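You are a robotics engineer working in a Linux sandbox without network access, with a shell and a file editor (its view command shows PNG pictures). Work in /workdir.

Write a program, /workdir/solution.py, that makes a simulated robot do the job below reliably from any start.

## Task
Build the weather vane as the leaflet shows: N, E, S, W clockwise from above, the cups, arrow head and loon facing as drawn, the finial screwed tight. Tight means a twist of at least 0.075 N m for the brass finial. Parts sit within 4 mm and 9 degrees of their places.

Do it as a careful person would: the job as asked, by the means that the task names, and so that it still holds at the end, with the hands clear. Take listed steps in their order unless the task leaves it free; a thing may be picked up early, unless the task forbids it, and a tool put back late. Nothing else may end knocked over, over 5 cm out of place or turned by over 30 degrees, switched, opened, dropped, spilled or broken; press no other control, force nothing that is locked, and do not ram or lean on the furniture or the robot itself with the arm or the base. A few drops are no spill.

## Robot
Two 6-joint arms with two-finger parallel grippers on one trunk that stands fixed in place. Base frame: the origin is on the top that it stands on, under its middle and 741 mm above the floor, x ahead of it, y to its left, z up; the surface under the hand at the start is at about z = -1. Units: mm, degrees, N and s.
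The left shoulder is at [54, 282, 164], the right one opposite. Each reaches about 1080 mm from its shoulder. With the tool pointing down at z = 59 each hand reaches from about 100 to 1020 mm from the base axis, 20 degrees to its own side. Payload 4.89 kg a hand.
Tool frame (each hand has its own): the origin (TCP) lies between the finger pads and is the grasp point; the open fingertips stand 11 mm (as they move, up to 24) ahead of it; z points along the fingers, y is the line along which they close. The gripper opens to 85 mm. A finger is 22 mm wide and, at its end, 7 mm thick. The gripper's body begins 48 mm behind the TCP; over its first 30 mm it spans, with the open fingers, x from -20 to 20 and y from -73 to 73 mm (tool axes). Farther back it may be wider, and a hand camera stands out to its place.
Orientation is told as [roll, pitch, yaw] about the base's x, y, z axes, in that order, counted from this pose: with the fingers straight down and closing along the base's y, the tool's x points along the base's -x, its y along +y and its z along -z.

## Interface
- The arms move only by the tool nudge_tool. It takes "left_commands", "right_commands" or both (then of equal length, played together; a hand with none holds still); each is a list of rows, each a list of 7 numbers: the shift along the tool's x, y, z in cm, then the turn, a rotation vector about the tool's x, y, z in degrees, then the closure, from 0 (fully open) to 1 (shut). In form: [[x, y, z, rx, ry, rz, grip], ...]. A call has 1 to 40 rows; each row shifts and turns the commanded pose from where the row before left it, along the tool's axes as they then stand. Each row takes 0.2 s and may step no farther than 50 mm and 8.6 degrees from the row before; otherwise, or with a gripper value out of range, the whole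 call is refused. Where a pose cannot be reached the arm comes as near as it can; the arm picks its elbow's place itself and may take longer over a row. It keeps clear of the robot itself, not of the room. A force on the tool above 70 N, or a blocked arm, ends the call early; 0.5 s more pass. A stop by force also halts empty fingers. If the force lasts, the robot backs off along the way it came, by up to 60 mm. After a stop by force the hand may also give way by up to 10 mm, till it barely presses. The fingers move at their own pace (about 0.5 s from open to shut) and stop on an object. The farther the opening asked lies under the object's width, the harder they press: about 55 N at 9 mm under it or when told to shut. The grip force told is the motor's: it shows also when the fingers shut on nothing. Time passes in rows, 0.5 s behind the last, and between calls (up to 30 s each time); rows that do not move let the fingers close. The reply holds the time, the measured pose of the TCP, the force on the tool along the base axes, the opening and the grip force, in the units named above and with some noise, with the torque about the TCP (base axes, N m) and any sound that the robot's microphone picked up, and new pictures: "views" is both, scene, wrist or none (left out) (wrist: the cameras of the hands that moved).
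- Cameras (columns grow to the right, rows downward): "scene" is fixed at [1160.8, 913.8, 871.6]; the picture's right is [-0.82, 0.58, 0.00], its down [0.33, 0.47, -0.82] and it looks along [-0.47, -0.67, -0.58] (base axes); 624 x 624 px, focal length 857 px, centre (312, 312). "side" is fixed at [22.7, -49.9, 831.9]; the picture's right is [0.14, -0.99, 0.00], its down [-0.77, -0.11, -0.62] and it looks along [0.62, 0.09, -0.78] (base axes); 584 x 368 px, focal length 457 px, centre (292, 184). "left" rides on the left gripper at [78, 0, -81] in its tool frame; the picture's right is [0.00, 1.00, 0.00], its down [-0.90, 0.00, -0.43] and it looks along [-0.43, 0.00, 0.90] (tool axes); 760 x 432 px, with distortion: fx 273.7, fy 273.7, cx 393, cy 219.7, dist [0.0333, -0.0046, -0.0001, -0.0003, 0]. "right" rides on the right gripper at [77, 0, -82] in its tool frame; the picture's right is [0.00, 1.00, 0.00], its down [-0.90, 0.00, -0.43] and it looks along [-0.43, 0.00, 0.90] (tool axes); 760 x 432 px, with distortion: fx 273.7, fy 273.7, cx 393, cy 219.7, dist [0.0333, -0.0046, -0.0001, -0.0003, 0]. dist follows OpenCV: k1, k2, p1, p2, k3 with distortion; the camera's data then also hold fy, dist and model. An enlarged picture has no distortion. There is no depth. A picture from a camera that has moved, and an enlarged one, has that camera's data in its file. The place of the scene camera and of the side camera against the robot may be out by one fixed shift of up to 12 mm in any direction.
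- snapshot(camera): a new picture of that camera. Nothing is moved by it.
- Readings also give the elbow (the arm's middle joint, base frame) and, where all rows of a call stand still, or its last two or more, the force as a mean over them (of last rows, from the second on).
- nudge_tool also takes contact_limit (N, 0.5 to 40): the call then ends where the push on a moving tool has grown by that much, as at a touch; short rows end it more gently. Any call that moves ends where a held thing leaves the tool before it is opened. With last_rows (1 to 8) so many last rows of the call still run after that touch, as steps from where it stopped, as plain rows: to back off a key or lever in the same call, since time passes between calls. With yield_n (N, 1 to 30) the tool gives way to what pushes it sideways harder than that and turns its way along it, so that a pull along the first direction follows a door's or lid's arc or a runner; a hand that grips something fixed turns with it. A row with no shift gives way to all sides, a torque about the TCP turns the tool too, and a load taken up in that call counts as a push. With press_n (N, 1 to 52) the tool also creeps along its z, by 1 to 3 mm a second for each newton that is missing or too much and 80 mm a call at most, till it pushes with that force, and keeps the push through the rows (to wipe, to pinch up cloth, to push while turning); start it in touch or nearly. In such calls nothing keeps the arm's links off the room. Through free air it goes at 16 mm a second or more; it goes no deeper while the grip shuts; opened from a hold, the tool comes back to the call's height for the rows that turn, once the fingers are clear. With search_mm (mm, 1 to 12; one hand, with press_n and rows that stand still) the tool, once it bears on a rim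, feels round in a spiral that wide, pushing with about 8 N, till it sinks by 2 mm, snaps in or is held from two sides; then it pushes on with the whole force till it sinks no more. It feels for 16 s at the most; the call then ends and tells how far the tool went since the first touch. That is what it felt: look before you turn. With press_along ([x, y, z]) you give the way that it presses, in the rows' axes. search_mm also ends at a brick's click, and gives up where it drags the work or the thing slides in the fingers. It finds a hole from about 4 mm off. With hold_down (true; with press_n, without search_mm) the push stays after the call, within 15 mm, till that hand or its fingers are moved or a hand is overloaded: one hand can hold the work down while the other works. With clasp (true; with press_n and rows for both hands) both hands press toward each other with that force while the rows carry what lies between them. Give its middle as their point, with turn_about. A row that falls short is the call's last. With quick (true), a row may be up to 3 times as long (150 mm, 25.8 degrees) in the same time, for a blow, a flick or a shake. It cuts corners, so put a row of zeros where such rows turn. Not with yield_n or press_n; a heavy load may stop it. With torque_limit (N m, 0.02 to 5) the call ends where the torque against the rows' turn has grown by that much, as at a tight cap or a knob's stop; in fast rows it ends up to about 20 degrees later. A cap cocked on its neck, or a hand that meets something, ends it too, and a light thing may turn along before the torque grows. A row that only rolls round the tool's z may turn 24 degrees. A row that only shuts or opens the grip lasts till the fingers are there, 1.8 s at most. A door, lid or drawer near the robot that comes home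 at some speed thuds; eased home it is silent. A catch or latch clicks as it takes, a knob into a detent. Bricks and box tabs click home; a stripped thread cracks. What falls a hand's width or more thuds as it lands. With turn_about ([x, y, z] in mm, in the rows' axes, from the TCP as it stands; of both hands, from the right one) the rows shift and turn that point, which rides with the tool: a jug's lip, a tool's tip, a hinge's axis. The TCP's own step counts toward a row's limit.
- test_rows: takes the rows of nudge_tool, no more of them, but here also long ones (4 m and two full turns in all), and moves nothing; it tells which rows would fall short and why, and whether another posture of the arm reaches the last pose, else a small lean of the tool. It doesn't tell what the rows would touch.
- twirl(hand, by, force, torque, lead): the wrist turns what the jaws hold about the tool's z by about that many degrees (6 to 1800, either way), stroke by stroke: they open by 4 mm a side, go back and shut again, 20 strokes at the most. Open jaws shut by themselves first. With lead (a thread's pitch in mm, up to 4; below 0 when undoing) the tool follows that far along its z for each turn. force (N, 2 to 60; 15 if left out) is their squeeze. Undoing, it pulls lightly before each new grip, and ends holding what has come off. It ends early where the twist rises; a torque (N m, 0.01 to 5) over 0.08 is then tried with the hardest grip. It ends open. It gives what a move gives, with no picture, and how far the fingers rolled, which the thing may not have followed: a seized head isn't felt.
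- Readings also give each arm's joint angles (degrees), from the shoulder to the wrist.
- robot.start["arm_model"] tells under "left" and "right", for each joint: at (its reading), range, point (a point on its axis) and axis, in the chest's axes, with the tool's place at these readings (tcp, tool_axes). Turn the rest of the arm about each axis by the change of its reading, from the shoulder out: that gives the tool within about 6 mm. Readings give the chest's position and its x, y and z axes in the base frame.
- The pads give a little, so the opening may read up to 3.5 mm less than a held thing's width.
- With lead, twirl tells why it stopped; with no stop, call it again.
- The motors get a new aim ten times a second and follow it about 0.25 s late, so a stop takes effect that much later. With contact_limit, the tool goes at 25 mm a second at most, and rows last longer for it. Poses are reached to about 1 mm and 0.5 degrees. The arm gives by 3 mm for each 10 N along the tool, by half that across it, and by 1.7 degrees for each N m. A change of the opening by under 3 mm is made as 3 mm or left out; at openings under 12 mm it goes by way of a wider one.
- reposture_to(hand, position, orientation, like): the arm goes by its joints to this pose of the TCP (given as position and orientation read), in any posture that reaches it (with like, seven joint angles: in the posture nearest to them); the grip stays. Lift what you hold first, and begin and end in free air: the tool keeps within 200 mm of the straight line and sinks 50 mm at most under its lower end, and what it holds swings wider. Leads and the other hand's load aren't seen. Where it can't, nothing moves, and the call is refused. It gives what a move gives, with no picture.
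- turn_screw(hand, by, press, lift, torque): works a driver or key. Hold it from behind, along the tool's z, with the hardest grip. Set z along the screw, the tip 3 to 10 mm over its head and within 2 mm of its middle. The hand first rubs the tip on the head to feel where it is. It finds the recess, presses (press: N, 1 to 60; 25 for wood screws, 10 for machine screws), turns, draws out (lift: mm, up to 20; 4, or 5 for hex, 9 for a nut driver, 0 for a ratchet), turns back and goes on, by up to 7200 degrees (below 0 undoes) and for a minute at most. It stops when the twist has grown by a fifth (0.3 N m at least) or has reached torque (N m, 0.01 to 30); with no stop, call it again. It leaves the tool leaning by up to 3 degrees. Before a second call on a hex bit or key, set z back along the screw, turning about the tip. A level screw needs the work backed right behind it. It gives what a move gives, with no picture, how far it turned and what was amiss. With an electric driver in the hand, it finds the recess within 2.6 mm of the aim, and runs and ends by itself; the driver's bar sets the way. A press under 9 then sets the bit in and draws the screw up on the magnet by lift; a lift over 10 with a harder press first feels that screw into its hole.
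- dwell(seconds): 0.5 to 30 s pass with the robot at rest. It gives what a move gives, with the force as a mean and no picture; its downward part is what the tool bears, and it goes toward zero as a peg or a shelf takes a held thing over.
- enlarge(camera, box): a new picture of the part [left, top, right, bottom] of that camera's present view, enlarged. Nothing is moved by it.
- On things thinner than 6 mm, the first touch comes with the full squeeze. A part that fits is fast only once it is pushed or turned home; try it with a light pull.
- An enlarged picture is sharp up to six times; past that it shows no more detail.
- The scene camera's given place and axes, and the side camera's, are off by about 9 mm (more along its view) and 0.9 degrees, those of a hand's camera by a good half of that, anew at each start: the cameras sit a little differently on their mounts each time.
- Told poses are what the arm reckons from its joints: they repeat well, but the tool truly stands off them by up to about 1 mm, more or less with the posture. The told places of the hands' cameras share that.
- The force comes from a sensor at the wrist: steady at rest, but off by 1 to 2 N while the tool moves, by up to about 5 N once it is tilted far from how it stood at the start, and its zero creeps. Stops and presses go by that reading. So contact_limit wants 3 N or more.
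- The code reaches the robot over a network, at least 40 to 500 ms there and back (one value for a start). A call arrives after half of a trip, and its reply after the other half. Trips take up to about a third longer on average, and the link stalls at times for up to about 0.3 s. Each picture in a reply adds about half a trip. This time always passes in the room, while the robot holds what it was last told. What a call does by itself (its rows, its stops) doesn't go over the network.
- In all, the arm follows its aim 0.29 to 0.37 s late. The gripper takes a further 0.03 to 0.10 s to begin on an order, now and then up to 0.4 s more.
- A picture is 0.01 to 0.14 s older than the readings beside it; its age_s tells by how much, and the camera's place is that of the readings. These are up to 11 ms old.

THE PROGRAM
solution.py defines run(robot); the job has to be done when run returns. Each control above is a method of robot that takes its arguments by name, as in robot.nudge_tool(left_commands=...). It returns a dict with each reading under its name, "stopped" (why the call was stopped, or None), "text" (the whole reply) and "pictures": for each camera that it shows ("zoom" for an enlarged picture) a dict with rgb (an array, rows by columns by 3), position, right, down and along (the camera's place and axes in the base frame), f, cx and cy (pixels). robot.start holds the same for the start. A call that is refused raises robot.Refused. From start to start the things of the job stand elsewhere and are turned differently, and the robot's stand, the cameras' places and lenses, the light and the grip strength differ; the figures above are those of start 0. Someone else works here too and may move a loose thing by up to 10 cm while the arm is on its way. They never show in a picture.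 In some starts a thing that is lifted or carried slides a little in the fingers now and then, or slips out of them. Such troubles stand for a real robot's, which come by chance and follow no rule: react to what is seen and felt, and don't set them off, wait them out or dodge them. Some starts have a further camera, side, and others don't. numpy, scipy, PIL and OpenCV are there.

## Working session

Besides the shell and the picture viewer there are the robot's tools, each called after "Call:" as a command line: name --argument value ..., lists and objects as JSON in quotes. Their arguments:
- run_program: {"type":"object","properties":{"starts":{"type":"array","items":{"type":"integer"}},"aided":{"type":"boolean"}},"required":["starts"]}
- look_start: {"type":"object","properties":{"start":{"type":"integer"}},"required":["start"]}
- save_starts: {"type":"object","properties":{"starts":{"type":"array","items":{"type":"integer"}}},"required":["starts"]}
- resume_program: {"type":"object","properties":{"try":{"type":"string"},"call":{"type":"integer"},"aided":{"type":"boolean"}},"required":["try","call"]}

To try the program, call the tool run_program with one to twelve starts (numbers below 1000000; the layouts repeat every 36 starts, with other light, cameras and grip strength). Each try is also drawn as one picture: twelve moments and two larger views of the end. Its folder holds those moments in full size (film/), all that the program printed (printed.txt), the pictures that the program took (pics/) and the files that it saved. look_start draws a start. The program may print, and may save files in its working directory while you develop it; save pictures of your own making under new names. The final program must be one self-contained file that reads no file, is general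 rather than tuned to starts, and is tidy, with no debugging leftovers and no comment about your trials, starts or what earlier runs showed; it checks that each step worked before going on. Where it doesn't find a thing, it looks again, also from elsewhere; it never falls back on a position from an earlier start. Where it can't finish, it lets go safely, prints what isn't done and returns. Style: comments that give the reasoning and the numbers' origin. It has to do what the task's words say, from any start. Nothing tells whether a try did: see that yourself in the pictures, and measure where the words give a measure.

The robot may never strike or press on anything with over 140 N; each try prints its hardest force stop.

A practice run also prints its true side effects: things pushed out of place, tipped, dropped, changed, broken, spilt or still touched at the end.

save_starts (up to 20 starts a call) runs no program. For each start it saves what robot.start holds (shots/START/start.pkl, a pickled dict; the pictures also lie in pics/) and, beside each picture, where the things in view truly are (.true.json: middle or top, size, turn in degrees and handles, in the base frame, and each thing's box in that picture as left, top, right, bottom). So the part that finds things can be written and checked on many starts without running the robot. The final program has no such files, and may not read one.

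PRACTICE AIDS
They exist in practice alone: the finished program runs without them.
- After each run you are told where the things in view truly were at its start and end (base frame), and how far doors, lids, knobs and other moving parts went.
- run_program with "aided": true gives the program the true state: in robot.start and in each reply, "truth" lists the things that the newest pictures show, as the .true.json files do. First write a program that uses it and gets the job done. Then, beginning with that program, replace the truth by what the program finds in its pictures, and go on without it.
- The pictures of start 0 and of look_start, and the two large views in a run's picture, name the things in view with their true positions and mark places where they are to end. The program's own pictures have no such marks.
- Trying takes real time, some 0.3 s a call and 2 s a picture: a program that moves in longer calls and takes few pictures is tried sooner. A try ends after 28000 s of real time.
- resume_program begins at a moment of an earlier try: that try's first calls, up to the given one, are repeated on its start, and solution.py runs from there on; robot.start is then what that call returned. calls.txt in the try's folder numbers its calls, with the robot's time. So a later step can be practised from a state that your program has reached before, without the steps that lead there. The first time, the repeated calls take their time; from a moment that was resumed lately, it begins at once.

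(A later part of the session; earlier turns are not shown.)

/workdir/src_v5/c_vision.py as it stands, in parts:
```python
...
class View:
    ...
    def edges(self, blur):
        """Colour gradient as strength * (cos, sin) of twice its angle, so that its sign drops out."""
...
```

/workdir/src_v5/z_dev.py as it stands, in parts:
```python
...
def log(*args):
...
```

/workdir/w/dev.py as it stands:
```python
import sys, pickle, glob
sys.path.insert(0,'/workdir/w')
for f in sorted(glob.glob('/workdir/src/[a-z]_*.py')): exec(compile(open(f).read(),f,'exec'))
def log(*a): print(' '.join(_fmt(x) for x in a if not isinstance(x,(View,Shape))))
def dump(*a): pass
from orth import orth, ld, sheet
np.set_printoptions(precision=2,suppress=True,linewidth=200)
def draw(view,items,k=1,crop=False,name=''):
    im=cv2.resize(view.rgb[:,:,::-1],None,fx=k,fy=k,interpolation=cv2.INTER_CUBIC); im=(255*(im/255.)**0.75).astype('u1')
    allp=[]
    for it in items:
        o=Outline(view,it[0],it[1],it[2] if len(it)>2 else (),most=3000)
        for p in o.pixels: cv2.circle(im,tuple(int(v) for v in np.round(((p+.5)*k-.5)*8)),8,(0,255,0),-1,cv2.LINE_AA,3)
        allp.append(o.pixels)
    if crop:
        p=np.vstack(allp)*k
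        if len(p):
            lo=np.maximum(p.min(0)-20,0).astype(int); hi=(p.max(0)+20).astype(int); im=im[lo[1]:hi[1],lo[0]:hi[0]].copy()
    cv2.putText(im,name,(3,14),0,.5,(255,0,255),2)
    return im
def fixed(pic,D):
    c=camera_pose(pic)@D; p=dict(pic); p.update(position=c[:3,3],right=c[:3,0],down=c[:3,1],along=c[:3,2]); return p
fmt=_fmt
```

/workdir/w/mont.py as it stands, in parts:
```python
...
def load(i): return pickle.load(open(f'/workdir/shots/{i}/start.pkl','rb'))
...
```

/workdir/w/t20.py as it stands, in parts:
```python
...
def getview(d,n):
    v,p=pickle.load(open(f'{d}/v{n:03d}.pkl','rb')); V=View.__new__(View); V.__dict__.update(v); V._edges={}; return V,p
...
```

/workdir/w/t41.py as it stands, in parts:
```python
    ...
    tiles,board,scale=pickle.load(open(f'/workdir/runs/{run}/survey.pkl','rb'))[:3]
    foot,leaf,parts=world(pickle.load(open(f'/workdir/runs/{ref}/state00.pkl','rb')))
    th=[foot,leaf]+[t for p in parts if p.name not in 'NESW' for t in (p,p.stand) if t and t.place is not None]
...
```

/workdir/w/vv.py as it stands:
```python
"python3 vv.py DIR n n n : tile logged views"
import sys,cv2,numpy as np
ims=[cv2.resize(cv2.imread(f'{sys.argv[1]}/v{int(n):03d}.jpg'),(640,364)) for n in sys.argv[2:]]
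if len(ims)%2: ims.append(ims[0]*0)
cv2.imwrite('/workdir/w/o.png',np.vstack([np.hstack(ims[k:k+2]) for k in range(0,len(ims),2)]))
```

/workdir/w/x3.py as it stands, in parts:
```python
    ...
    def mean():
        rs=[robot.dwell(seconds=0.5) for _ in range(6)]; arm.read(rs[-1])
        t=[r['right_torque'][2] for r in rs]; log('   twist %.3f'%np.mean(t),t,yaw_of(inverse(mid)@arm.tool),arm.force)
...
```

Call:
run_program --starts '[212,213,214,215,216,217,218,219,220,221,222,223]'

```text
start 212: the program ran to its end; ended at 1653 s after 1054 calls; force stops 0; side effects: none; picture: runs/027_start212/film.png
truly, at the start (base frame, mm): weather vane foot middle [505.0, 27.0, 113.0], turned 86.0 degrees; copper rain skirt middle [626.0, -249.0, 15.0], turned 86.0 degrees; large copper ball middle [632.0, -166.0, 23.0], turned 86.0 degrees; compass cross middle [456.0, -155.0, 12.0], turned 131.0 degrees; mast sleeve middle [558.0, -226.0, 29.0], turned 86.0 degrees; cup rotor middle [479.0, 223.0, 16.0], turned 86.0 degrees; small copper ball middle [581.0, 208.0, 18.0], turned 86.0 degrees; brass thrust ring middle [586.0, 291.0, 17.0], turned 86.0 degrees; vane bar middle [653.0, 18.0, 16.0], turned 86.0 degrees; north letter middle [482.0, -328.0, 32.0], turned 86.0 degrees; east letter middle [630.0, -337.0, 32.0], turned 86.0 degrees; south letter middle [556.0, -333.0, 32.0], turned 86.0 degrees; west letter middle [409.0, -323.0, 32.0], turned 86.0 degrees; wind cup middle [456.0, 392.0, 32.0], turned 86.0 degrees; wind cup middle [525.0, 387.0, 32.0], turned 86.0 degrees; wind cup middle [595.0, 383.0, 32.0], turned 86.0 degrees
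truly, at the end (base frame, mm): weather vane foot middle [504.0, 27.0, 113.0], turned 86.0 degrees; copper rain skirt middle [504.0, 27.0, 35.0], turned 76.0 degrees; large copper ball middle [504.0, 26.0, 62.0], turned 104.0 degrees; compass cross middle [504.0, 27.0, 86.0], turned 85.0 degrees; mast sleeve middle [505.0, 27.0, 116.0], turned 93.0 degrees; cup rotor middle [517.0, 26.0, 149.0], turned 87.0 degrees; small copper ball middle [504.0, 26.0, 171.0], turned 108.0 degrees; brass thrust ring middle [505.0, 27.0, 187.0], turned 105.0 degrees; vane bar middle [504.0, 27.0, 201.0], turned -93.0 degrees; north letter middle [431.0, 33.0, 105.0], turned 175.0 degrees; east letter middle [511.0, 100.0, 105.0], turned 86.0 degrees; south letter middle [578.0, 20.0, 105.0], turned -5.0 degrees; west letter middle [498.0, -47.0, 105.0], turned -95.0 degrees; wind cup middle [481.0, 77.0, 165.0], turned 117.0 degrees; wind cup middle [560.0, 22.0, 165.0], turned -3.0 degrees; wind cup middle [473.0, -19.0, 165.0], turned -123.0 degrees
Trying again, since the right arm was stopped: stopped in row 1 (right hand): the held thing left the tool; the commanded pose is now the measured one.
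Trying again, since the right arm was stopped: stopped in row 1 (right hand): the held thing left the tool; the commanded pose is now the measured one.
Trying again, since the sleeve caught 130 mm over its place.
Trying again, since the sleeve caught 130 mm over its place.
Trying again, since the left arm was stopped: stopped in row 7 (left hand): the held thing left the tool; the commanded pose is now the measured one.
The finial is tight, at 0.16 N m.
The weather vane is built.

start 213: the program ran to its end; ended at 1414 s after 870 calls; force stops 0; side effects: none; picture: runs/027_start213/film.png
truly, at the start (base frame, mm): weather vane foot middle [511.0, -2.0, 114.0], turned 97.0 degrees; copper rain skirt middle [686.0, -259.0, 13.0], turned 97.0 degrees; large copper ball middle [675.0, -174.0, 21.0], turned 97.0 degrees; compass cross middle [496.0, -195.0, 10.0], turned 142.0 degrees; mast sleeve middle [612.0, -248.0, 27.0], turned 97.0 degrees; cup rotor middle [448.0, 192.0, 14.0], turned 97.0 degrees; small copper ball middle [555.0, 195.0, 16.0], turned 97.0 degrees; brass thrust ring middle [544.0, 280.0, 15.0], turned 97.0 degrees; vane bar middle [662.0, 17.0, 14.0], turned 97.0 degrees; north letter middle [555.0, -365.0, 30.0], turned 97.0 degrees; east letter middle [706.0, -347.0, 30.0], turned 97.0 degrees; south letter middle [630.0, -356.0, 30.0], turned 97.0 degrees; west letter middle [479.0, -374.0, 30.0], turned 97.0 degrees; wind cup middle [394.0, 358.0, 30.0], turned 97.0 degrees; wind cup middle [465.0, 367.0, 30.0], turned 97.0 degrees; wind cup middle [535.0, 375.0, 30.0], turned 97.0 degrees
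truly, at the end (base frame, mm): weather vane foot middle [511.0, -1.0, 114.0], turned 97.0 degrees; copper rain skirt middle [510.0, 0.0, 34.0], turned 70.0 degrees; large copper ball middle [510.0, -1.0, 61.0], turned 121.0 degrees; compass cross middle [511.0, -1.0, 86.0], turned 97.0 degrees; mast sleeve middle [511.0, 0.0, 117.0], turned 133.0 degrees; cup rotor middle [523.0, 1.0, 151.0], turned 97.0 degrees; small copper ball middle [511.0, 0.0, 174.0], turned 116.0 degrees; brass thrust ring middle [511.0, -1.0, 190.0], turned 72.0 degrees; vane bar middle [511.0, -1.0, 204.0], turned -82.0 degrees; north letter middle [436.0, -10.0, 106.0], turned -173.0 degrees; east letter middle [501.0, 75.0, 106.0], turned 97.0 degrees; south letter middle [586.0, 8.0, 106.0], turned 5.0 degrees; west letter middle [521.0, -77.0, 106.0], turned -83.0 degrees; wind cup middle [487.0, -52.0, 167.0], turned -113.0 degrees; wind cup middle [568.0, 5.0, 167.0], turned 7.0 degrees; wind cup middle [478.0, 46.0, 167.0], turned 127.0 degrees
Trying again, since the fingers missed the small ball.
The finial is tight, at 0.16 N m.
The weather vane is built.

start 214: the program ran to its end; ended at 1527 s after 838 calls; force stops 0; side effects: none; picture: runs/027_start214/film.png
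truly, at the start (base frame, mm): weather vane foot middle [485.0, 26.0, 110.0], turned 89.0 degrees; copper rain skirt middle [620.0, -246.0, 11.0], turned 89.0 degrees; large copper ball middle [621.0, -162.0, 20.0], turned 89.0 degrees; compass cross middle [445.0, -159.0, 8.0], turned 134.0 degrees; mast sleeve middle [550.0, -226.0, 25.0], turned 89.0 degrees; cup rotor middle [450.0, 221.0, 12.0], turned 89.0 degrees; small copper ball middle [553.0, 210.0, 14.0], turned 89.0 degrees; brass thrust ring middle [554.0, 293.0, 13.0], turned 89.0 degrees; vane bar middle [633.0, 23.0, 12.0], turned 89.0 degrees; north letter middle [479.0, -331.0, 28.0], turned 89.0 degrees; east letter middle [628.0, -334.0, 28.0], turned 89.0 degrees; south letter middle [553.0, -333.0, 28.0], turned 89.0 degrees; west letter middle [405.0, -330.0, 28.0], turned 89.0 degrees; wind cup middle [419.0, 388.0, 28.0], turned 89.0 degrees; wind cup middle [489.0, 387.0, 28.0], turned 89.0 degrees; wind cup middle [558.0, 386.0, 28.0], turned 89.0 degrees
truly, at the end (base frame, mm): weather vane foot middle [486.0, 25.0, 110.0], turned 89.0 degrees; copper rain skirt middle [486.0, 25.0, 32.0], turned 81.0 degrees; large copper ball middle [486.0, 25.0, 59.0], turned 102.0 degrees; compass cross middle [486.0, 25.0, 83.0], turned 89.0 degrees; mast sleeve middle [486.0, 25.0, 112.0], turned 106.0 degrees; cup rotor middle [499.0, 25.0, 146.0], turned 89.0 degrees; small copper ball middle [486.0, 25.0, 168.0], turned 95.0 degrees; brass thrust ring middle [485.0, 25.0, 183.0], turned -1.0 degrees; vane bar middle [486.0, 25.0, 197.0], turned 89.0 degrees; north letter middle [412.0, 27.0, 102.0], turned -180.0 degrees; east letter middle [488.0, 99.0, 102.0], turned 90.0 degrees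; south letter middle [560.0, 24.0, 102.0], turned -1.0 degrees; west letter middle [484.0, -49.0, 102.0], turned -91.0 degrees; wind cup middle [542.0, 22.0, 161.0], turned -1.0 degrees; wind cup middle [456.0, -22.0, 161.0], turned -121.0 degrees; wind cup middle [461.0, 75.0, 161.0], turned 119.0 degrees
The finial is tight, at 0.15 N m.
The weather vane is built.

start 215: the program ran to its end; ended at 3591 s after 1009 calls; force stops 0; side effects: none; picture: runs/027_start215/film.png
truly, at the start (base frame, mm): weather vane foot middle [495.0, 15.0, 109.0], turned 98.0 degrees; copper rain skirt middle [670.0, -233.0, 10.0], turned 98.0 degrees; large copper ball middle [659.0, -150.0, 19.0], turned 98.0 degrees; compass cross middle [484.0, -175.0, 7.0], turned 143.0 degrees; mast sleeve middle [599.0, -224.0, 24.0], turned 98.0 degrees; cup rotor middle [430.0, 202.0, 11.0], turned 98.0 degrees; small copper ball middle [534.0, 208.0, 13.0], turned 98.0 degrees; brass thrust ring middle [522.0, 290.0, 12.0], turned 98.0 degrees; vane bar middle [642.0, 35.0, 11.0], turned 98.0 degrees; north letter middle [545.0, -340.0, 27.0], turned 98.0 degrees; east letter middle [692.0, -319.0, 27.0], turned 98.0 degrees; south letter middle [618.0, -329.0, 27.0], turned 98.0 degrees; west letter middle [471.0, -350.0, 27.0], turned 98.0 degrees; wind cup middle [373.0, 363.0, 27.0], turned 98.0 degrees; wind cup middle [442.0, 373.0, 27.0], turned 98.0 degrees; wind cup middle [511.0, 383.0, 27.0], turned 98.0 degrees
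truly, at the end (base frame, mm): weather vane foot middle [495.0, 14.0, 109.0], turned 98.0 degrees; copper rain skirt middle [496.0, 14.0, 31.0], turned 123.0 degrees; large copper ball middle [495.0, 14.0, 58.0], turned 133.0 degrees; compass cross middle [495.0, 15.0, 82.0], turned -172.0 degrees; mast sleeve middle [599.0, -224.0, 24.0], turned 98.0 degrees; cup rotor middle [430.0, 202.0, 11.0], turned 98.0 degrees; small copper ball middle [534.0, 208.0, 13.0], turned 98.0 degrees; brass thrust ring middle [522.0, 290.0, 12.0], turned 98.0 degrees; vane bar middle [642.0, 35.0, 11.0], turned 98.0 degrees; north letter middle [422.0, 4.0, 101.0], turned -171.0 degrees; east letter middle [692.0, -319.0, 27.0], turned 98.0 degrees; south letter middle [618.0, -329.0, 27.0], turned 98.0 degrees; west letter middle [471.0, -350.0, 27.0], turned 98.0 degrees; wind cup middle [374.0, 363.0, 27.0], turned 98.0 degrees; wind cup middle [443.0, 373.0, 27.0], turned 98.0 degrees; wind cup middle [512.0, 383.0, 27.0], turned 98.0 degrees
Trying again, since the cross caught 8 mm over its place.
Trying again, since the E is not to be seen.
Stopped, since the E is not to be seen.
Not fitted: E, S, W, sleeve, rotor, cup, cup, cup, small ball, ring, bar, loon, arrow, finial.

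start 216: the program ran to its end; ended at 1567 s after 855 calls; force stops 0; side effects: none; picture: runs/027_start216/film.png
truly, at the start (base frame, mm): weather vane foot middle [504.0, 61.0, 118.0], turned 93.0 degrees; copper rain skirt middle [660.0, -204.0, 17.0], turned 93.0 degrees; large copper ball middle [656.0, -119.0, 26.0], turned 93.0 degrees; compass cross middle [477.0, -129.0, 15.0], turned 138.0 degrees; mast sleeve middle [589.0, -189.0, 32.0], turned 93.0 degrees; cup rotor middle [454.0, 257.0, 18.0], turned 93.0 degrees; small copper ball middle [560.0, 254.0, 20.0], turned 93.0 degrees; brass thrust ring middle [555.0, 339.0, 19.0], turned 93.0 degrees; vane bar middle [655.0, 70.0, 18.0], turned 93.0 degrees; north letter middle [524.0, -302.0, 34.0], turned 93.0 degrees; east letter middle [675.0, -293.0, 34.0], turned 93.0 degrees; south letter middle [599.0, -298.0, 34.0], turned 93.0 degrees; west letter middle [448.0, -306.0, 34.0], turned 93.0 degrees; wind cup middle [411.0, 425.0, 34.0], turned 93.0 degrees; wind cup middle [481.0, 429.0, 34.0], turned 93.0 degrees; wind cup middle [552.0, 433.0, 34.0], turned 93.0 degrees
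truly, at the end (base frame, mm): weather vane foot middle [505.0, 61.0, 118.0], turned 93.0 degrees; copper rain skirt middle [505.0, 62.0, 38.0], turned 72.0 degrees; large copper ball middle [506.0, 61.0, 66.0], turned 116.0 degrees; compass cross middle [505.0, 61.0, 90.0], turned 91.0 degrees; mast sleeve middle [506.0, 61.0, 120.0], turned 104.0 degrees; cup rotor middle [518.0, 61.0, 154.0], turned 93.0 degrees; small copper ball middle [506.0, 61.0, 177.0], turned 98.0 degrees; brass thrust ring middle [506.0, 60.0, 193.0], turned 75.0 degrees; vane bar middle [505.0, 61.0, 207.0], turned -88.0 degrees; north letter middle [430.0, 59.0, 110.0], turned -179.0 degrees; east letter middle [504.0, 136.0, 110.0], turned 91.0 degrees; south letter middle [581.0, 63.0, 110.0], turned 1.0 degrees; west letter middle [507.0, -14.0, 110.0], turned -89.0 degrees; wind cup middle [478.0, 11.0, 170.0], turned -118.0 degrees; wind cup middle [477.0, 109.0, 170.0], turned 123.0 degrees; wind cup middle [563.0, 61.0, 170.0], turned 2.0 degrees
The finial is tight, at 0.14 N m.
The weather vane is built.

start 217: the program ran to its end; ended at 1508 s after 939 calls; force stops 0; side effects: none; picture: runs/027_start217/film.png
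truly, at the start (base frame, mm): weather vane foot middle [498.0, 122.0, 117.0], turned 98.0 degrees; copper rain skirt middle [687.0, -142.0, 11.0], turned 98.0 degrees; large copper ball middle [674.0, -54.0, 20.0], turned 98.0 degrees; compass cross middle [487.0, -80.0, 8.0], turned 143.0 degrees; mast sleeve middle [610.0, -133.0, 26.0], turned 98.0 degrees; cup rotor middle [427.0, 323.0, 12.0], turned 98.0 degrees; small copper ball middle [539.0, 329.0, 14.0], turned 98.0 degrees; brass thrust ring middle [526.0, 417.0, 13.0], turned 98.0 degrees; vane bar middle [656.0, 145.0, 12.0], turned 98.0 degrees; north letter middle [553.0, -257.0, 29.0], turned 98.0 degrees; east letter middle [710.0, -234.0, 29.0], turned 98.0 degrees; south letter middle [631.0, -245.0, 29.0], turned 98.0 degrees; west letter middle [474.0, -268.0, 29.0], turned 98.0 degrees; wind cup middle [367.0, 495.0, 29.0], turned 98.0 degrees; wind cup middle [440.0, 505.0, 29.0], turned 98.0 degrees; wind cup middle [514.0, 516.0, 29.0], turned 98.0 degrees
truly, at the end (base frame, mm): weather vane foot middle [499.0, 122.0, 117.0], turned 98.0 degrees; copper rain skirt middle [499.0, 122.0, 33.0], turned 75.0 degrees; large copper ball middle [498.0, 121.0, 62.0], turned 120.0 degrees; compass cross middle [499.0, 122.0, 87.0], turned 99.0 degrees; mast sleeve middle [499.0, 122.0, 119.0], turned 105.0 degrees; cup rotor middle [512.0, 123.0, 155.0], turned 98.0 degrees; small copper ball middle [499.0, 121.0, 179.0], turned 70.0 degrees; brass thrust ring middle [499.0, 122.0, 196.0], turned 45.0 degrees; vane bar middle [499.0, 122.0, 211.0], turned -81.0 degrees; north letter middle [420.0, 110.0, 108.0], turned -171.0 degrees; east letter middle [487.0, 200.0, 108.0], turned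 99.0 degrees; south letter middle [577.0, 134.0, 108.0], turned 9.0 degrees; west letter middle [511.0, 44.0, 108.0], turned -81.0 degrees; wind cup middle [558.0, 128.0, 172.0], turned 9.0 degrees; wind cup middle [475.0, 67.0, 172.0], turned -112.0 degrees; wind cup middle [464.0, 170.0, 172.0], turned 128.0 degrees
Trying again, since the loon isn't at its place.
Trying again, since the loon isn't at its place.
The finial is tight, at 0.16 N m.
The weather vane is built.

start 218: the program ran to its end; ended at 1623 s after 965 calls; force stops 0; side effects: none; picture: runs/027_start218/film.png
truly, at the start (base frame, mm): weather vane foot middle [445.0, -131.0, 120.0], turned 76.0 degrees; copper rain skirt middle [517.0, -442.0, 16.0], turned 76.0 degrees; large copper ball middle [539.0, -356.0, 25.0], turned 76.0 degrees; compass cross middle [359.0, -311.0, 13.0], turned 121.0 degrees; mast sleeve middle [451.0, -405.0, 31.0], turned 76.0 degrees; cup rotor middle [456.0, 79.0, 17.0], turned 76.0 degrees; small copper ball middle [559.0, 42.0, 19.0], turned 76.0 degrees; brass thrust ring middle [581.0, 128.0, 18.0], turned 76.0 degrees; vane bar middle [597.0, -169.0, 17.0], turned 76.0 degrees; north letter middle [352.0, -496.0, 34.0], turned 76.0 degrees; east letter middle [504.0, -534.0, 34.0], turned 76.0 degrees; south letter middle [428.0, -515.0, 34.0], turned 76.0 degrees; west letter middle [276.0, -477.0, 34.0], turned 76.0 degrees; wind cup middle [465.0, 258.0, 34.0], turned 76.0 degrees; wind cup middle [536.0, 240.0, 34.0], turned 76.0 degrees; wind cup middle [607.0, 222.0, 34.0], turned 76.0 degrees
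truly, at the end (base frame, mm): weather vane foot middle [446.0, -130.0, 120.0], turned 76.0 degrees; copper rain skirt middle [445.0, -130.0, 37.0], turned 67.0 degrees; large copper ball middle [446.0, -130.0, 66.0], turned 106.0 degrees; compass cross middle [446.0, -130.0, 91.0], turned 76.0 degrees; mast sleeve middle [446.0, -130.0, 123.0], turned 97.0 degrees; cup rotor middle [459.0, -133.0, 158.0], turned 77.0 degrees; small copper ball middle [446.0, -130.0, 181.0], turned 50.0 degrees; brass thrust ring middle [446.0, -130.0, 198.0], turned 65.0 degrees; vane bar middle [446.0, -130.0, 212.0], turned -104.0 degrees; north letter middle [370.0, -111.0, 112.0], turned 166.0 degrees; east letter middle [466.0, -55.0, 112.0], turned 76.0 degrees; south letter middle [522.0, -149.0, 112.0], turned -15.0 degrees; west letter middle [427.0, -206.0, 112.0], turned -104.0 degrees; wind cup middle [404.0, -171.0, 174.0], turned -134.0 degrees; wind cup middle [503.0, -146.0, 174.0], turned -13.0 degrees; wind cup middle [432.0, -73.0, 174.0], turned 106.0 degrees
Trying again, since the fingers missed the W.
Trying again, since the fingers missed the W.
Trying again, since the fingers missed the W.
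Trying again, since the fingers missed the W.
Trying again, since the loon isn't at its place.
Trying again, since the loon caught 12 mm over its place.
Trying again, since the loon caught 12 mm over its place.
The finial is tight, at 0.18 N m.
The weather vane is built.

start 219: the program ran to its end; ended at 1652 s after 911 calls; force stops 0; side effects: none; picture: runs/027_start219/film.png
truly, at the start (base frame, mm): weather vane foot middle [490.0, 79.0, 115.0], turned 89.0 degrees; copper rain skirt middle [628.0, -197.0, 14.0], turned 89.0 degrees; large copper ball middle [630.0, -112.0, 22.0], turned 89.0 degrees; compass cross middle [450.0, -109.0, 11.0], turned 134.0 degrees; mast sleeve middle [558.0, -177.0, 28.0], turned 89.0 degrees; cup rotor middle [454.0, 279.0, 15.0], turned 89.0 degrees; small copper ball middle [559.0, 268.0, 17.0], turned 89.0 degrees; brass thrust ring middle [561.0, 353.0, 16.0], turned 89.0 degrees; vane bar middle [642.0, 77.0, 15.0], turned 89.0 degrees; north letter middle [485.0, -285.0, 31.0], turned 89.0 degrees; east letter middle [636.0, -287.0, 31.0], turned 89.0 degrees; south letter middle [561.0, -286.0, 31.0], turned 89.0 degrees; west letter middle [409.0, -284.0, 31.0], turned 89.0 degrees; wind cup middle [422.0, 449.0, 31.0], turned 89.0 degrees; wind cup middle [493.0, 448.0, 31.0], turned 89.0 degrees; wind cup middle [564.0, 447.0, 31.0], turned 89.0 degrees
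truly, at the end (base frame, mm): weather vane foot middle [491.0, 79.0, 115.0], turned 89.0 degrees; copper rain skirt middle [491.0, 78.0, 35.0], turned 66.0 degrees; large copper ball middle [491.0, 78.0, 62.0], turned 99.0 degrees; compass cross middle [491.0, 78.0, 87.0], turned 89.0 degrees; mast sleeve middle [492.0, 78.0, 117.0], turned 92.0 degrees; cup rotor middle [504.0, 79.0, 151.0], turned 90.0 degrees; small copper ball middle [492.0, 78.0, 173.0], turned 96.0 degrees; brass thrust ring middle [491.0, 78.0, 189.0], turned 54.0 degrees; vane bar middle [491.0, 78.0, 204.0], turned -90.0 degrees; north letter middle [416.0, 80.0, 106.0], turned 179.0 degrees; east letter middle [492.0, 154.0, 106.0], turned 89.0 degrees; south letter middle [566.0, 76.0, 106.0], turned -1.0 degrees; west letter middle [489.0, 3.0, 106.0], turned 89.0 degrees; wind cup middle [461.0, 31.0, 167.0], turned -120.0 degrees; wind cup middle [548.0, 77.0, 167.0], turned 0.0 degrees; wind cup middle [465.0, 129.0, 167.0], turned 120.0 degrees
Trying again, since the loon isn't at its place.
The finial is tight, at 0.17 N m.
The weather vane is built.

start 220: the program ran to its end; ended at 1509 s after 901 calls; force stops 0; side effects: none; picture: runs/027_start220/film.png
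truly, at the start (base frame, mm): weather vane foot middle [474.0, 105.0, 116.0], turned 97.0 degrees; copper rain skirt middle [652.0, -157.0, 13.0], turned 97.0 degrees; large copper ball middle [642.0, -70.0, 22.0], turned 97.0 degrees; compass cross middle [459.0, -92.0, 10.0], turned 142.0 degrees; mast sleeve middle [578.0, -147.0, 28.0], turned 97.0 degrees; cup rotor middle [409.0, 303.0, 14.0], turned 97.0 degrees; small copper ball middle [518.0, 306.0, 16.0], turned 97.0 degrees; brass thrust ring middle [508.0, 393.0, 15.0], turned 97.0 degrees; vane bar middle [628.0, 124.0, 14.0], turned 97.0 degrees; north letter middle [519.0, -266.0, 31.0], turned 97.0 degrees; east letter middle [673.0, -248.0, 31.0], turned 97.0 degrees; south letter middle [596.0, -257.0, 31.0], turned 97.0 degrees; west letter middle [442.0, -275.0, 31.0], turned 97.0 degrees; wind cup middle [354.0, 472.0, 31.0], turned 97.0 degrees; wind cup middle [426.0, 481.0, 31.0], turned 97.0 degrees; wind cup middle [499.0, 489.0, 31.0], turned 97.0 degrees
truly, at the end (base frame, mm): weather vane foot middle [474.0, 105.0, 116.0], turned 97.0 degrees; copper rain skirt middle [474.0, 104.0, 35.0], turned 76.0 degrees; large copper ball middle [474.0, 106.0, 63.0], turned 114.0 degrees; compass cross middle [474.0, 105.0, 88.0], turned 97.0 degrees; mast sleeve middle [474.0, 106.0, 119.0], turned 114.0 degrees; cup rotor middle [487.0, 106.0, 154.0], turned 96.0 degrees; small copper ball middle [474.0, 106.0, 177.0], turned 74.0 degrees; brass thrust ring middle [473.0, 105.0, 194.0], turned 82.0 degrees; vane bar middle [474.0, 105.0, 208.0], turned -83.0 degrees; north letter middle [397.0, 96.0, 108.0], turned -174.0 degrees; east letter middle [465.0, 182.0, 108.0], turned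 97.0 degrees; south letter middle [551.0, 114.0, 108.0], turned 7.0 degrees; west letter middle [483.0, 28.0, 108.0], turned -84.0 degrees; wind cup middle [442.0, 154.0, 170.0], turned 127.0 degrees; wind cup middle [532.0, 109.0, 170.0], turned 7.0 degrees; wind cup middle [448.0, 53.0, 170.0], turned -113.0 degrees
The finial is tight, at 0.17 N m.
The weather vane is built.

start 221: the program ran to its end; ended at 1685 s after 944 calls; force stops 0; side effects: none; picture: runs/027_start221/film.png
truly, at the start (base frame, mm): weather vane foot middle [476.0, 107.0, 114.0], turned 95.0 degrees; copper rain skirt middle [648.0, -159.0, 11.0], turned 95.0 degrees; large copper ball middle [640.0, -72.0, 20.0], turned 95.0 degrees; compass cross middle [456.0, -90.0, 8.0], turned 140.0 degrees; mast sleeve middle [574.0, -147.0, 25.0], turned 95.0 degrees; cup rotor middle [417.0, 307.0, 12.0], turned 95.0 degrees; small copper ball middle [526.0, 307.0, 14.0], turned 95.0 degrees; brass thrust ring middle [517.0, 394.0, 13.0], turned 95.0 degrees; vane bar middle [631.0, 122.0, 12.0], turned 95.0 degrees; north letter middle [512.0, -265.0, 28.0], turned 95.0 degrees; east letter middle [667.0, -250.0, 28.0], turned 95.0 degrees; south letter middle [589.0, -258.0, 28.0], turned 95.0 degrees; west letter middle [435.0, -272.0, 28.0], turned 95.0 degrees; wind cup middle [365.0, 477.0, 28.0], turned 95.0 degrees; wind cup middle [438.0, 484.0, 28.0], turned 95.0 degrees; wind cup middle [510.0, 491.0, 28.0], turned 95.0 degrees
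truly, at the end (base frame, mm): weather vane foot middle [476.0, 107.0, 114.0], turned 96.0 degrees; copper rain skirt middle [476.0, 106.0, 32.0], turned 72.0 degrees; large copper ball middle [476.0, 107.0, 60.0], turned 117.0 degrees; compass cross middle [476.0, 107.0, 85.0], turned 96.0 degrees; mast sleeve middle [477.0, 107.0, 117.0], turned 93.0 degrees; cup rotor middle [489.0, 108.0, 152.0], turned 96.0 degrees; small copper ball middle [476.0, 106.0, 175.0], turned 64.0 degrees; brass thrust ring middle [476.0, 107.0, 191.0], turned 81.0 degrees; vane bar middle [476.0, 107.0, 206.0], turned -86.0 degrees; north letter middle [399.0, 98.0, 106.0], turned -174.0 degrees; east letter middle [468.0, 184.0, 106.0], turned 97.0 degrees; south letter middle [554.0, 115.0, 106.0], turned 6.0 degrees; west letter middle [485.0, 30.0, 106.0], turned -84.0 degrees; wind cup middle [535.0, 110.0, 168.0], turned 6.0 degrees; wind cup middle [445.0, 155.0, 168.0], turned 126.0 degrees; wind cup middle [451.0, 54.0, 168.0], turned -114.0 degrees
Trying again, since the loon isn't at its place.
Trying again, since the loon isn't at its place.
Trying again, since the loon caught 12 mm over its place.
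Trying again, since the finial is no longer where it was.
The finial is tight, at 0.18 N m.
The weather vane is built.

start 222: the program ran to its end; ended at 1806 s after 932 calls; force stops 0; side effects: none; picture: runs/027_start222/film.png
truly, at the start (base frame, mm): weather vane foot middle [488.0, 114.0, 125.0], turned 98.0 degrees; copper rain skirt middle [678.0, -151.0, 19.0], turned 98.0 degrees; large copper ball middle [665.0, -62.0, 28.0], turned 98.0 degrees; compass cross middle [478.0, -89.0, 16.0], turned 143.0 degrees; mast sleeve middle [601.0, -142.0, 34.0], turned 98.0 degrees; cup rotor middle [417.0, 315.0, 20.0], turned 98.0 degrees; small copper ball middle [529.0, 322.0, 22.0], turned 98.0 degrees; brass thrust ring middle [516.0, 410.0, 21.0], turned 98.0 degrees; vane bar middle [646.0, 137.0, 20.0], turned 98.0 degrees; north letter middle [544.0, -266.0, 37.0], turned 98.0 degrees; east letter middle [702.0, -243.0, 37.0], turned 98.0 degrees; south letter middle [623.0, -254.0, 37.0], turned 98.0 degrees; west letter middle [465.0, -277.0, 37.0], turned 98.0 degrees; wind cup middle [356.0, 488.0, 37.0], turned 98.0 degrees; wind cup middle [430.0, 499.0, 37.0], turned 98.0 degrees; wind cup middle [504.0, 509.0, 37.0], turned 98.0 degrees
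truly, at the end (base frame, mm): weather vane foot middle [489.0, 114.0, 125.0], turned 98.0 degrees; copper rain skirt middle [489.0, 114.0, 41.0], turned 77.0 degrees; large copper ball middle [489.0, 113.0, 70.0], turned 122.0 degrees; compass cross middle [489.0, 114.0, 95.0], turned 98.0 degrees; mast sleeve middle [489.0, 114.0, 127.0], turned 112.0 degrees; cup rotor middle [502.0, 116.0, 163.0], turned 99.0 degrees; small copper ball middle [489.0, 113.0, 187.0], turned 53.0 degrees; brass thrust ring middle [489.0, 114.0, 205.0], turned 50.0 degrees; vane bar middle [489.0, 114.0, 220.0], turned -82.0 degrees; north letter middle [410.0, 102.0, 116.0], turned -172.0 degrees; east letter middle [478.0, 192.0, 116.0], turned 98.0 degrees; south letter middle [568.0, 125.0, 116.0], turned 8.0 degrees; west letter middle [500.0, 34.0, 116.0], turned -82.0 degrees; wind cup middle [465.0, 59.0, 180.0], turned -111.0 degrees; wind cup middle [548.0, 120.0, 180.0], turned 9.0 degrees; wind cup middle [453.0, 162.0, 180.0], turned 128.0 degrees
Trying again, since the large ball caught 22 mm over its place.
Trying again, since the left arm was stopped: stopped in row 7 (left hand): the held thing left the tool; the commanded pose is now the measured one.
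The finial is tight, at 0.17 N m.
The weather vane is built.

start 223: the program ran to its end; ended at 1491 s after 869 calls; force stops 0; side effects: none; picture: runs/027_start223/film.png
truly, at the start (base frame, mm): weather vane foot middle [476.0, 139.0, 119.0], turned 101.0 degrees; copper rain skirt middle [671.0, -109.0, 16.0], turned 101.0 degrees; large copper ball middle [654.0, -23.0, 25.0], turned 101.0 degrees; compass cross middle [474.0, -58.0, 13.0], turned 146.0 degrees; mast sleeve middle [596.0, -104.0, 31.0], turned 101.0 degrees; cup rotor middle [398.0, 330.0, 17.0], turned 101.0 degrees; small copper ball middle [505.0, 341.0, 19.0], turned 101.0 degrees; brass thrust ring middle [489.0, 426.0, 18.0], turned 101.0 degrees; vane bar middle [627.0, 168.0, 17.0], turned 101.0 degrees; north letter middle [546.0, -226.0, 34.0], turned 101.0 degrees; east letter middle [698.0, -197.0, 34.0], turned 101.0 degrees; south letter middle [622.0, -212.0, 34.0], turned 101.0 degrees; west letter middle [470.0, -241.0, 34.0], turned 101.0 degrees; wind cup middle [331.0, 494.0, 34.0], turned 101.0 degrees; wind cup middle [402.0, 508.0, 34.0], turned 101.0 degrees; wind cup middle [473.0, 522.0, 34.0], turned 101.0 degrees
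truly, at the end (base frame, mm): weather vane foot middle [477.0, 138.0, 119.0], turned 101.0 degrees; copper rain skirt middle [477.0, 137.0, 38.0], turned 74.0 degrees; large copper ball middle [478.0, 138.0, 66.0], turned 133.0 degrees; compass cross middle [477.0, 138.0, 91.0], turned 101.0 degrees; mast sleeve middle [477.0, 138.0, 122.0], turned 109.0 degrees; cup rotor middle [490.0, 141.0, 156.0], turned 101.0 degrees; small copper ball middle [477.0, 139.0, 179.0], turned 68.0 degrees; brass thrust ring middle [477.0, 138.0, 196.0], turned 97.0 degrees; vane bar middle [477.0, 138.0, 211.0], turned -80.0 degrees; north letter middle [402.0, 124.0, 111.0], turned -169.0 degrees; east letter middle [463.0, 214.0, 111.0], turned 101.0 degrees; south letter middle [553.0, 153.0, 111.0], turned 11.0 degrees; west letter middle [492.0, 63.0, 111.0], turned -79.0 degrees; wind cup middle [441.0, 184.0, 173.0], turned 131.0 degrees; wind cup middle [456.0, 84.0, 173.0], turned -109.0 degrees; wind cup middle [534.0, 147.0, 173.0], turned 11.0 degrees
The finial is tight, at 0.18 N m.
The weather vane is built.
```

```bash
cd /workdir; sed -n 1,140p runs/027_start215/log.txt | cut -c1-175 | awk 'NR<=140' | uniq -w 60
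```

```text
leaflet 0.94 (284.9 34.3 3.9 |-0.0 0.4 90.3) #1
cal [0.88, 0.9, 0.85, 0.85, 0.89] [495.32 13.72 0.84 97.94 0.93 4.80 2.81 5.53 -0.13 0.15 -0.54]
leaflet 0.95 (285.3 41.1 -4.0 |-0.1 -0.1 90.6) #2
cal [0.9, 0.87, 0.86, 0.9, 0.88] [494.99 11.96 0.76 98.03 0.93 -0.09 -2.42 4.11 0.60 -0.03 -0.29]
scene 0.90 (-1.2 2.8 12.1 |-0.1 0.5 -0.2) #3
found bar 0.91 (-0.0 -149.0 -0.0 |-0.0 -0.0 0.0)
found loon 0.92 (304.8 -148.9 13.1 |-0.0 0.0 0.3)
found cross 0.87 (-185.2 36.6 0.0 |-0.0 -0.0 -44.9)
found rotor 0.86 (192.9 52.1 -0.0 |0.0 0.0 -89.7)
found sleeve 0.96 (-250.7 -70.4 -0.0 |0.0 -0.0 -98.5)
found large ball 0.93 (-185.3 -140.6 -0.0 |0.0 -0.0 -106.3)
found small ball 0.94 (182.9 -66.1 -0.0 |-0.0 0.0 -103.4)
found skirt 0.90 (-269.3 -140.5 -0.0 |0.0 -0.0 -97.7)
found cup 0.88 (359.7 6.4 13.1 |0.0 0.0 -1.1)
found arrow 0.84 (183.7 -149.4 13.2 |-0.0 -0.0 0.3)
found cup 0.85 (360.1 -65.1 13.1 |-0.0 0.0 0.3)
found cup 0.83 (359.7 75.9 13.1 |0.0 0.0 -0.1)
  identify N [0.00 0.00 0.00 0.00 0.00 0.71] (-357.3 -0.2 12.7 |-0.4 0.1 0.3) #4
  identify N [0.00 0.00 0.00 0.00 0.00 0.71 0.00 0.00 0.00 0.00 0.00 0.71] (-357.3 -0.2 12.7 |-0.4 0.1 0.3) #6
  identify W [0.00 0.00 0.66 0.00 0.00] (-357.3 74.0 12.1 |0.1 0.4 -0.3) #10
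  identify W [0.00 0.00 0.66 0.00 0.00 0.00 0.00 0.66 0.00 0.00] (-357.3 74.0 12.1 |0.1 0.4 -0.3) #12
  identify E [0.00 0.00 0.00 0.56 0.69] (-357.2 -149.0 13.0 |-0.6 0.1 -0.3) #16
  identify E [0.00 0.00 0.00 0.56 0.69 0.00 0.00 0.00 0.56 0.69] (-357.2 -149.0 13.0 |-0.6 0.1 -0.4) #18
  identify S [0.00 0.00 0.00 0.68 0.59] (-357.1 -74.8 12.7 |-0.6 -0.1 -0.4) #22
  identify S [0.00 0.00 0.00 0.68 0.59 0.00 0.00 0.00 0.68 0.59] (-357.1 -74.8 12.7 |-0.6 -0.1 -0.4) #24
  identify finial [0.84 0.72 0.00 0.00 0.00] (-129.7 -79.2 -0.5 |0.1 -0.4 -100.6) #28
  identify ring [0.88 0.00 0.00 0.00] (268.0 -64.8 6.8 |-0.7 -0.4 -97.7) #30
== call 105 t 328.20 cpu 349.21 wall 1208.65
  seek [] #32
  seek [] #33
  seek [] #34
  seek [] #35
  seek [] #36
  seek [] #37
  seek [[-360.0, -157.0] [-358.0, -80.0]] #38
  identify S [0.00 0.68 0.59] (-357.1 -74.8 12.5 |-0.3 -0.0 -0.3) #39
  identify S [0.00 0.68 0.59 0.00 0.68 0.60] (-357.2 -74.9 12.5 |-0.5 0.0 -0.3) #41
  identify S [0.00 0.68 0.59 0.00 0.68 0.60 0.00 0.68 0.60] (-357.2 -74.9 12.5 |-0.5 0.0 -0.3) #43
  identify E [0.00 0.57 0.70] (-357.2 -149.0 12.7 |-0.5 0.1 -0.2) #45
  identify E [0.00 0.57 0.70 0.00 0.57 0.70] (-357.2 -149.0 12.7 |-0.5 0.1 -0.2) #47
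  identify E [0.00 0.57 0.70 0.00 0.57 0.70 0.00 0.00 0.70] (-357.2 -149.0 12.7 |-0.5 0.1 -0.2) #49
  seek [] #51
  track N 0.75 (-0.4 -1.0 -0.0 |-0.0 -0.0 -0.0) #52
  seek [[-360.0, 62.0]] #53
  identify W [0.67 0.00 0.00] (-357.2 73.9 12.5 |-0.3 0.3 -0.3) #54
  identify W [0.67 0.00 0.00 0.68 0.00 0.00] (-357.2 73.9 12.5 |-0.3 0.2 -0.3) #56
  identify W [0.67 0.00 0.00 0.68 0.00 0.00 0.68 0.00 0.00] (-357.2 73.9 12.5 |-0.3 0.2 -0.3) #58
  seek [] #60
  seek [] #61
  seek [] #62
  seek [] #63
  seek [] #64
  track N 0.74 (0.3 1.0 0.0 |0.0 -0.0 0.0) #65
  seek [[-361.0, -151.0] [-352.0, -72.0]] #66
  seek [] #67
  track N 0.69 (0.0 -0.3 -0.0 |0.0 0.0 0.0) #68
  seek [[-355.0, 73.0]] #69
  seek [] #70
  seek [] #71
  seek [] #72
  seek [] #73
  seek [] #74
  seek [] #75
  seek [] #76
  seek [[-360.0, -157.0] [-360.0, -80.0]] #77
  identify S [0.00 0.68 0.58] (-357.0 -74.7 12.6 |-0.4 -0.1 -0.4) #78
  identify S [0.00 0.68 0.58 0.00 0.68 0.58] (-357.0 -74.7 12.6 |-0.4 -0.1 -0.4) #80
  identify S [0.00 0.68 0.58 0.00 0.68 0.58 0.00 0.68 0.58] (-357.0 -74.7 12.6 |-0.4 -0.1 -0.4) #82
  identify E [0.00 0.57 0.69] (-357.2 -149.1 13.0 |-0.6 0.1 -0.3) #84
  identify E [0.00 0.57 0.69 0.00 0.57 0.69] (-357.2 -149.1 13.0 |-0.6 0.1 -0.3) #86
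  identify E [0.00 0.57 0.69 0.00 0.57 0.69 0.00 0.00 0.69] (-357.2 -149.1 13.0 |-0.6 0.1 -0.3) #88
  track cup 0.87 (0.2 -2.1 -0.0 |-0.0 0.0 0.0) #90
  seek [] #91
  track N 0.75 (-0.2 -0.7 -0.0 |-0.0 -0.0 -0.0) #92
  seek [[-360.0, 64.0]] #93
  identify W [0.67 0.00 0.00] (-357.3 74.0 12.5 |-0.2 0.2 -0.3) #94
  identify W [0.67 0.00 0.00 0.67 0.00 0.00] (-357.3 74.0 12.5 |-0.3 0.2 -0.3) #96
  identify W [0.67 0.00 0.00 0.67 0.00 0.00 0.67 0.00 0.00] (-357.3 74.0 12.5 |-0.3 0.2 -0.3) #98
  seek [] #100
  seek [] #101
  seek [] #102
  seek [] #103
  seek [] #104
  track N 0.73 (0.1 0.9 0.0 |0.0 -0.0 0.0) #105
  seek [[-360.0, -152.0] [-352.0, -72.0]] #106
  seek [] #107
  track N 0.71 (-0.2 -0.4 -0.0 |0.0 0.0 -0.0) #108
  seek [[-355.0, 73.0]] #109
  seek [] #110
  seek [] #111
  seek [] #112
  seek [] #113
  seek [] #114
  seek [] #115
  seek [] #116
  seek [[-360.0, -157.0] [-358.0, -80.0]] #117
  identify S [0.00 0.68 0.59] (-357.3 -74.8 12.7 |-0.5 0.0 -0.3) #118
  identify S [0.00 0.68 0.59 0.00 0.68 0.59] (-357.3 -74.8 12.7 |-0.5 0.0 -0.3) #120
  identify S [0.00 0.68 0.59 0.00 0.68 0.59 0.00 0.68 0.59] (-357.3 -74.8 12.7 |-0.5 0.0 -0.3) #122
  identify E [0.00 0.00 0.69] (-357.1 -149.0 12.7 |-0.4 0.1 -0.2) #124
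```

```bash
cd /workdir/w; python3 vv.py ../runs/027_start215 10 11 16 17 22 23; cd ..; for r in runs/02[567]_start*; do echo -n "$(basename $r) "; sed -n '1,/^== call/p' $r/log.txt | grep -E "identify [NESW] " | python3 -c "
import sys,re
d={}
for l in sys.stdin:
    m=re.match(r'  identify (\S+) \[(.*?)\]',l); v=sorted(set(map(float,m[2].split())))[::-1]; d.setdefault(m[1],v[:2])
print(d)"; done
```

```text
025_start101 {'N': [0.83, 0.69], 'W': [0.82, 0.65], 'E': [0.85, 0.66], 'S': [0.83, 0.0]}
025_start114 {'N': [0.85, 0.69], 'W': [0.81, 0.59], 'E': [0.82, 0.67], 'S': [0.82, 0.0]}
025_start129 {'N': [0.83, 0.65], 'W': [0.8, 0.63], 'E': [0.85, 0.71], 'S': [0.83, 0.0]}
026_start200 {}
026_start201 {}
026_start202 {}
026_start203 {}
026_start204 {}
026_start205 {}
026_start206 {}
026_start207 {}
026_start208 {}
026_start209 {}
026_start210 {}
026_start211 {}
027_start212 {'N': [0.87, 0.69], 'W': [0.84, 0.65], 'E': [0.89, 0.73], 'S': [0.8, 0.0]}
027_start213 {'N': [0.79, 0.57], 'W': [0.76, 0.56], 'E': [0.81, 0.67], 'S': [0.79, 0.0]}
027_start214 {'N': [0.87, 0.73], 'W': [0.85, 0.66], 'E': [0.86, 0.72], 'S': [0.84, 0.0]}
027_start215 {'N': [0.71, 0.0], 'W': [0.66, 0.0], 'E': [0.69, 0.56], 'S': [0.68, 0.59]}
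027_start216 {'N': [0.84, 0.63], 'W': [0.79, 0.58], 'E': [0.83, 0.67], 'S': [0.82, 0.0]}
027_start217 {'N': [0.87, 0.64], 'W': [0.84, 0.61], 'E': [0.84, 0.69], 'S': [0.85, 0.0]}
027_start218 {'N': [0.83, 0.61], 'W': [0.85, 0.65], 'E': [0.87, 0.72], 'S': [0.9, 0.0]}
027_start219 {'N': [0.88, 0.76], 'W': [0.87, 0.69], 'E': [0.88, 0.74], 'S': [0.87, 0.0]}
027_start220 {'N': [0.81, 0.61], 'W': [0.76, 0.55], 'E': [0.82, 0.67], 'S': [0.79, 0.0]}
027_start221 {'N': [0.9, 0.72], 'W': [0.87, 0.64], 'E': [0.89, 0.72], 'S': [0.88, 0.0]}
027_start222 {'N': [0.81, 0.61], 'W': [0.78, 0.0], 'E': [0.78, 0.63], 'S': [0.78, 0.0]}
027_start223 {'N': [0.87, 0.66], 'W': [0.82, 0.6], 'E': [0.83, 0.67], 'S': [0.83, 0.0]}sed: can't read runs/026_start200/log.txt: No such file or directory
sed: can't read runs/026_start201/log.txt: No such file or directory
sed: can't read runs/026_start202/log.txt: No such file or directory
sed: can't read runs/026_start203/log.txt: No such file or directory
sed: can't read runs/026_start204/log.txt: No such file or directory
sed: can't read runs/026_start205/log.txt: No such file or directory
sed: can't read runs/026_start206/log.txt: No such file or directory
sed: can't read runs/026_start207/log.txt: No such file or directory
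sed: can't read runs/026_start208/log.txt: No such file or directory
sed: can't read runs/026_start209/log.txt: No such file or directory
sed: can't read runs/026_start210/log.txt: No such file or directory
sed: can't read runs/026_start211/log.txt: No such file or directory
```

View /workdir/w/o.png

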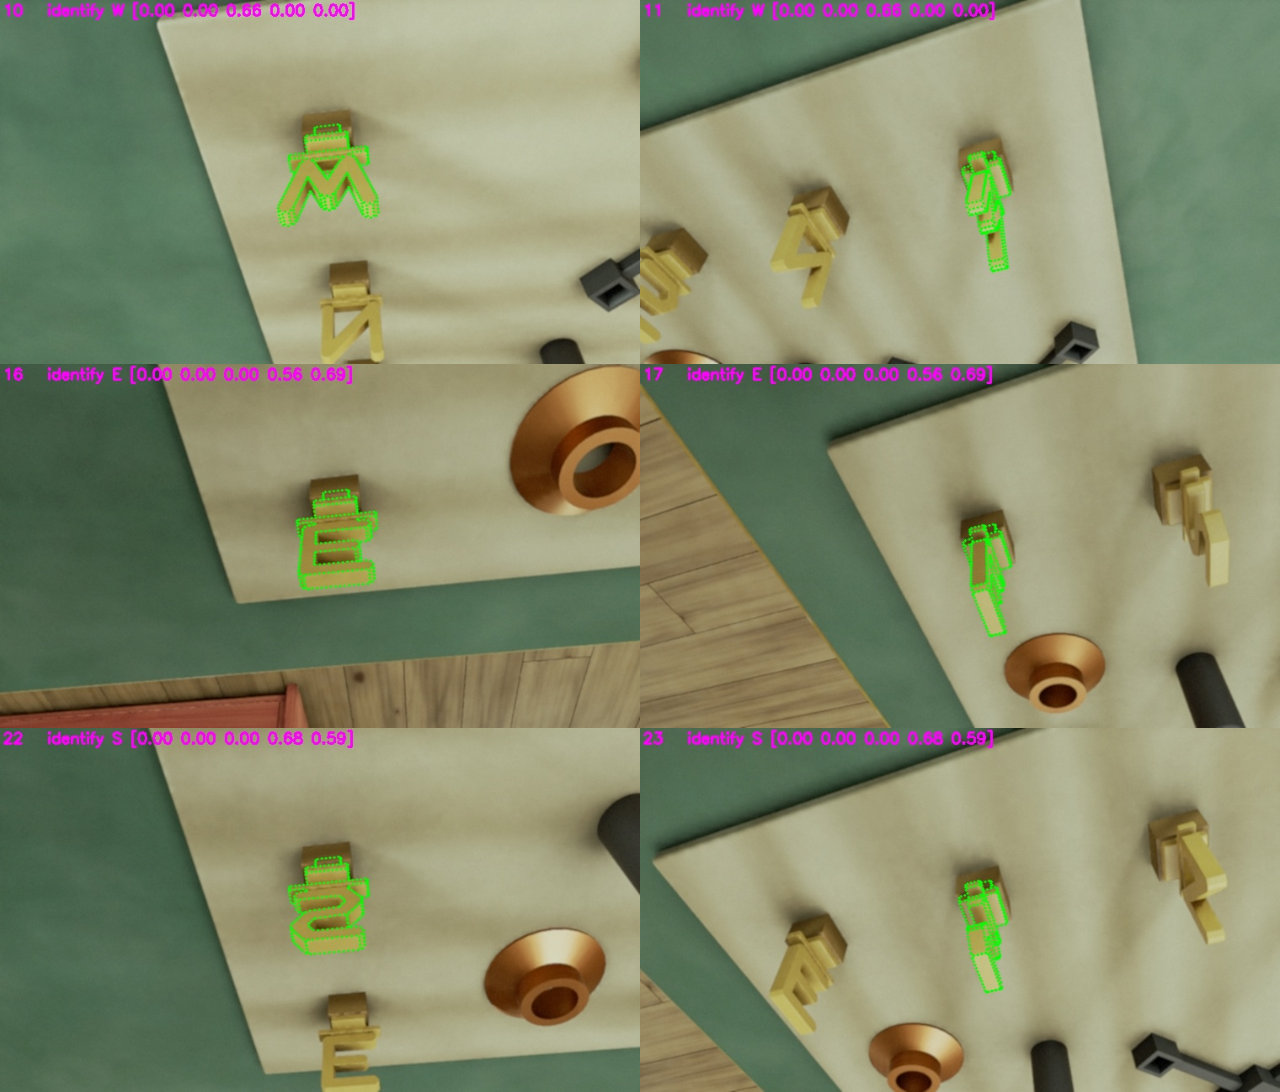

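```bash
cd /workdir/w; ls ../runs/026_start200 | head -5; cat > t61.py <<'E'
from t20 import *
import re
def stats(V):
    s=np.linalg.norm(V.edges(1),axis=2); s2=np.linalg.norm(V.edges(2),axis=2)
    return [*np.percentile(s,(25,50,75,90,99,99.8)),np.percentile(s2,50),np.percentile(s,99.5)/np.percentile(s2,99.5),V.rgb.mean()]
for d in sorted(glob.glob('/workdir/runs/02[57]_*')):
    st=pickle.load(open(d+'/state00.pkl','rb')); out={}; cal=[]
    for l in open(d+'/log.txt'):
        if l.startswith('== call'): break
        if l.startswith('cal'): cal.append(np.mean(eval(l[4:l.index(']')+1])))
        m=re.match(r'  identify ([NESW]) \[(.*?)\].*#(\d+)',l)
        if m and m[1] not in out:
            V,p=getview(d,int(m[3])); v=sorted(set(map(float,m[2].split())))[::-1]; out[m[1]]=[v[0],*stats(V)]
    print(d[-12:],np.round(cal[0],2),np.mean(list(out.values()),0))
E
python3 t61.py
```

```text
Traceback (most recent call last):
  File "/workdir/w/t61.py", line 7, in <module>
    st=pickle.load(open(d+'/state00.pkl','rb')); out={}; cal=[]
                   ~~~~^^^^^^^^^^^^^^^^^^^^^^^
FileNotFoundError: [Errno 2] No such file or directory: '/workdir/runs/025_start101/state00.pkl'
```

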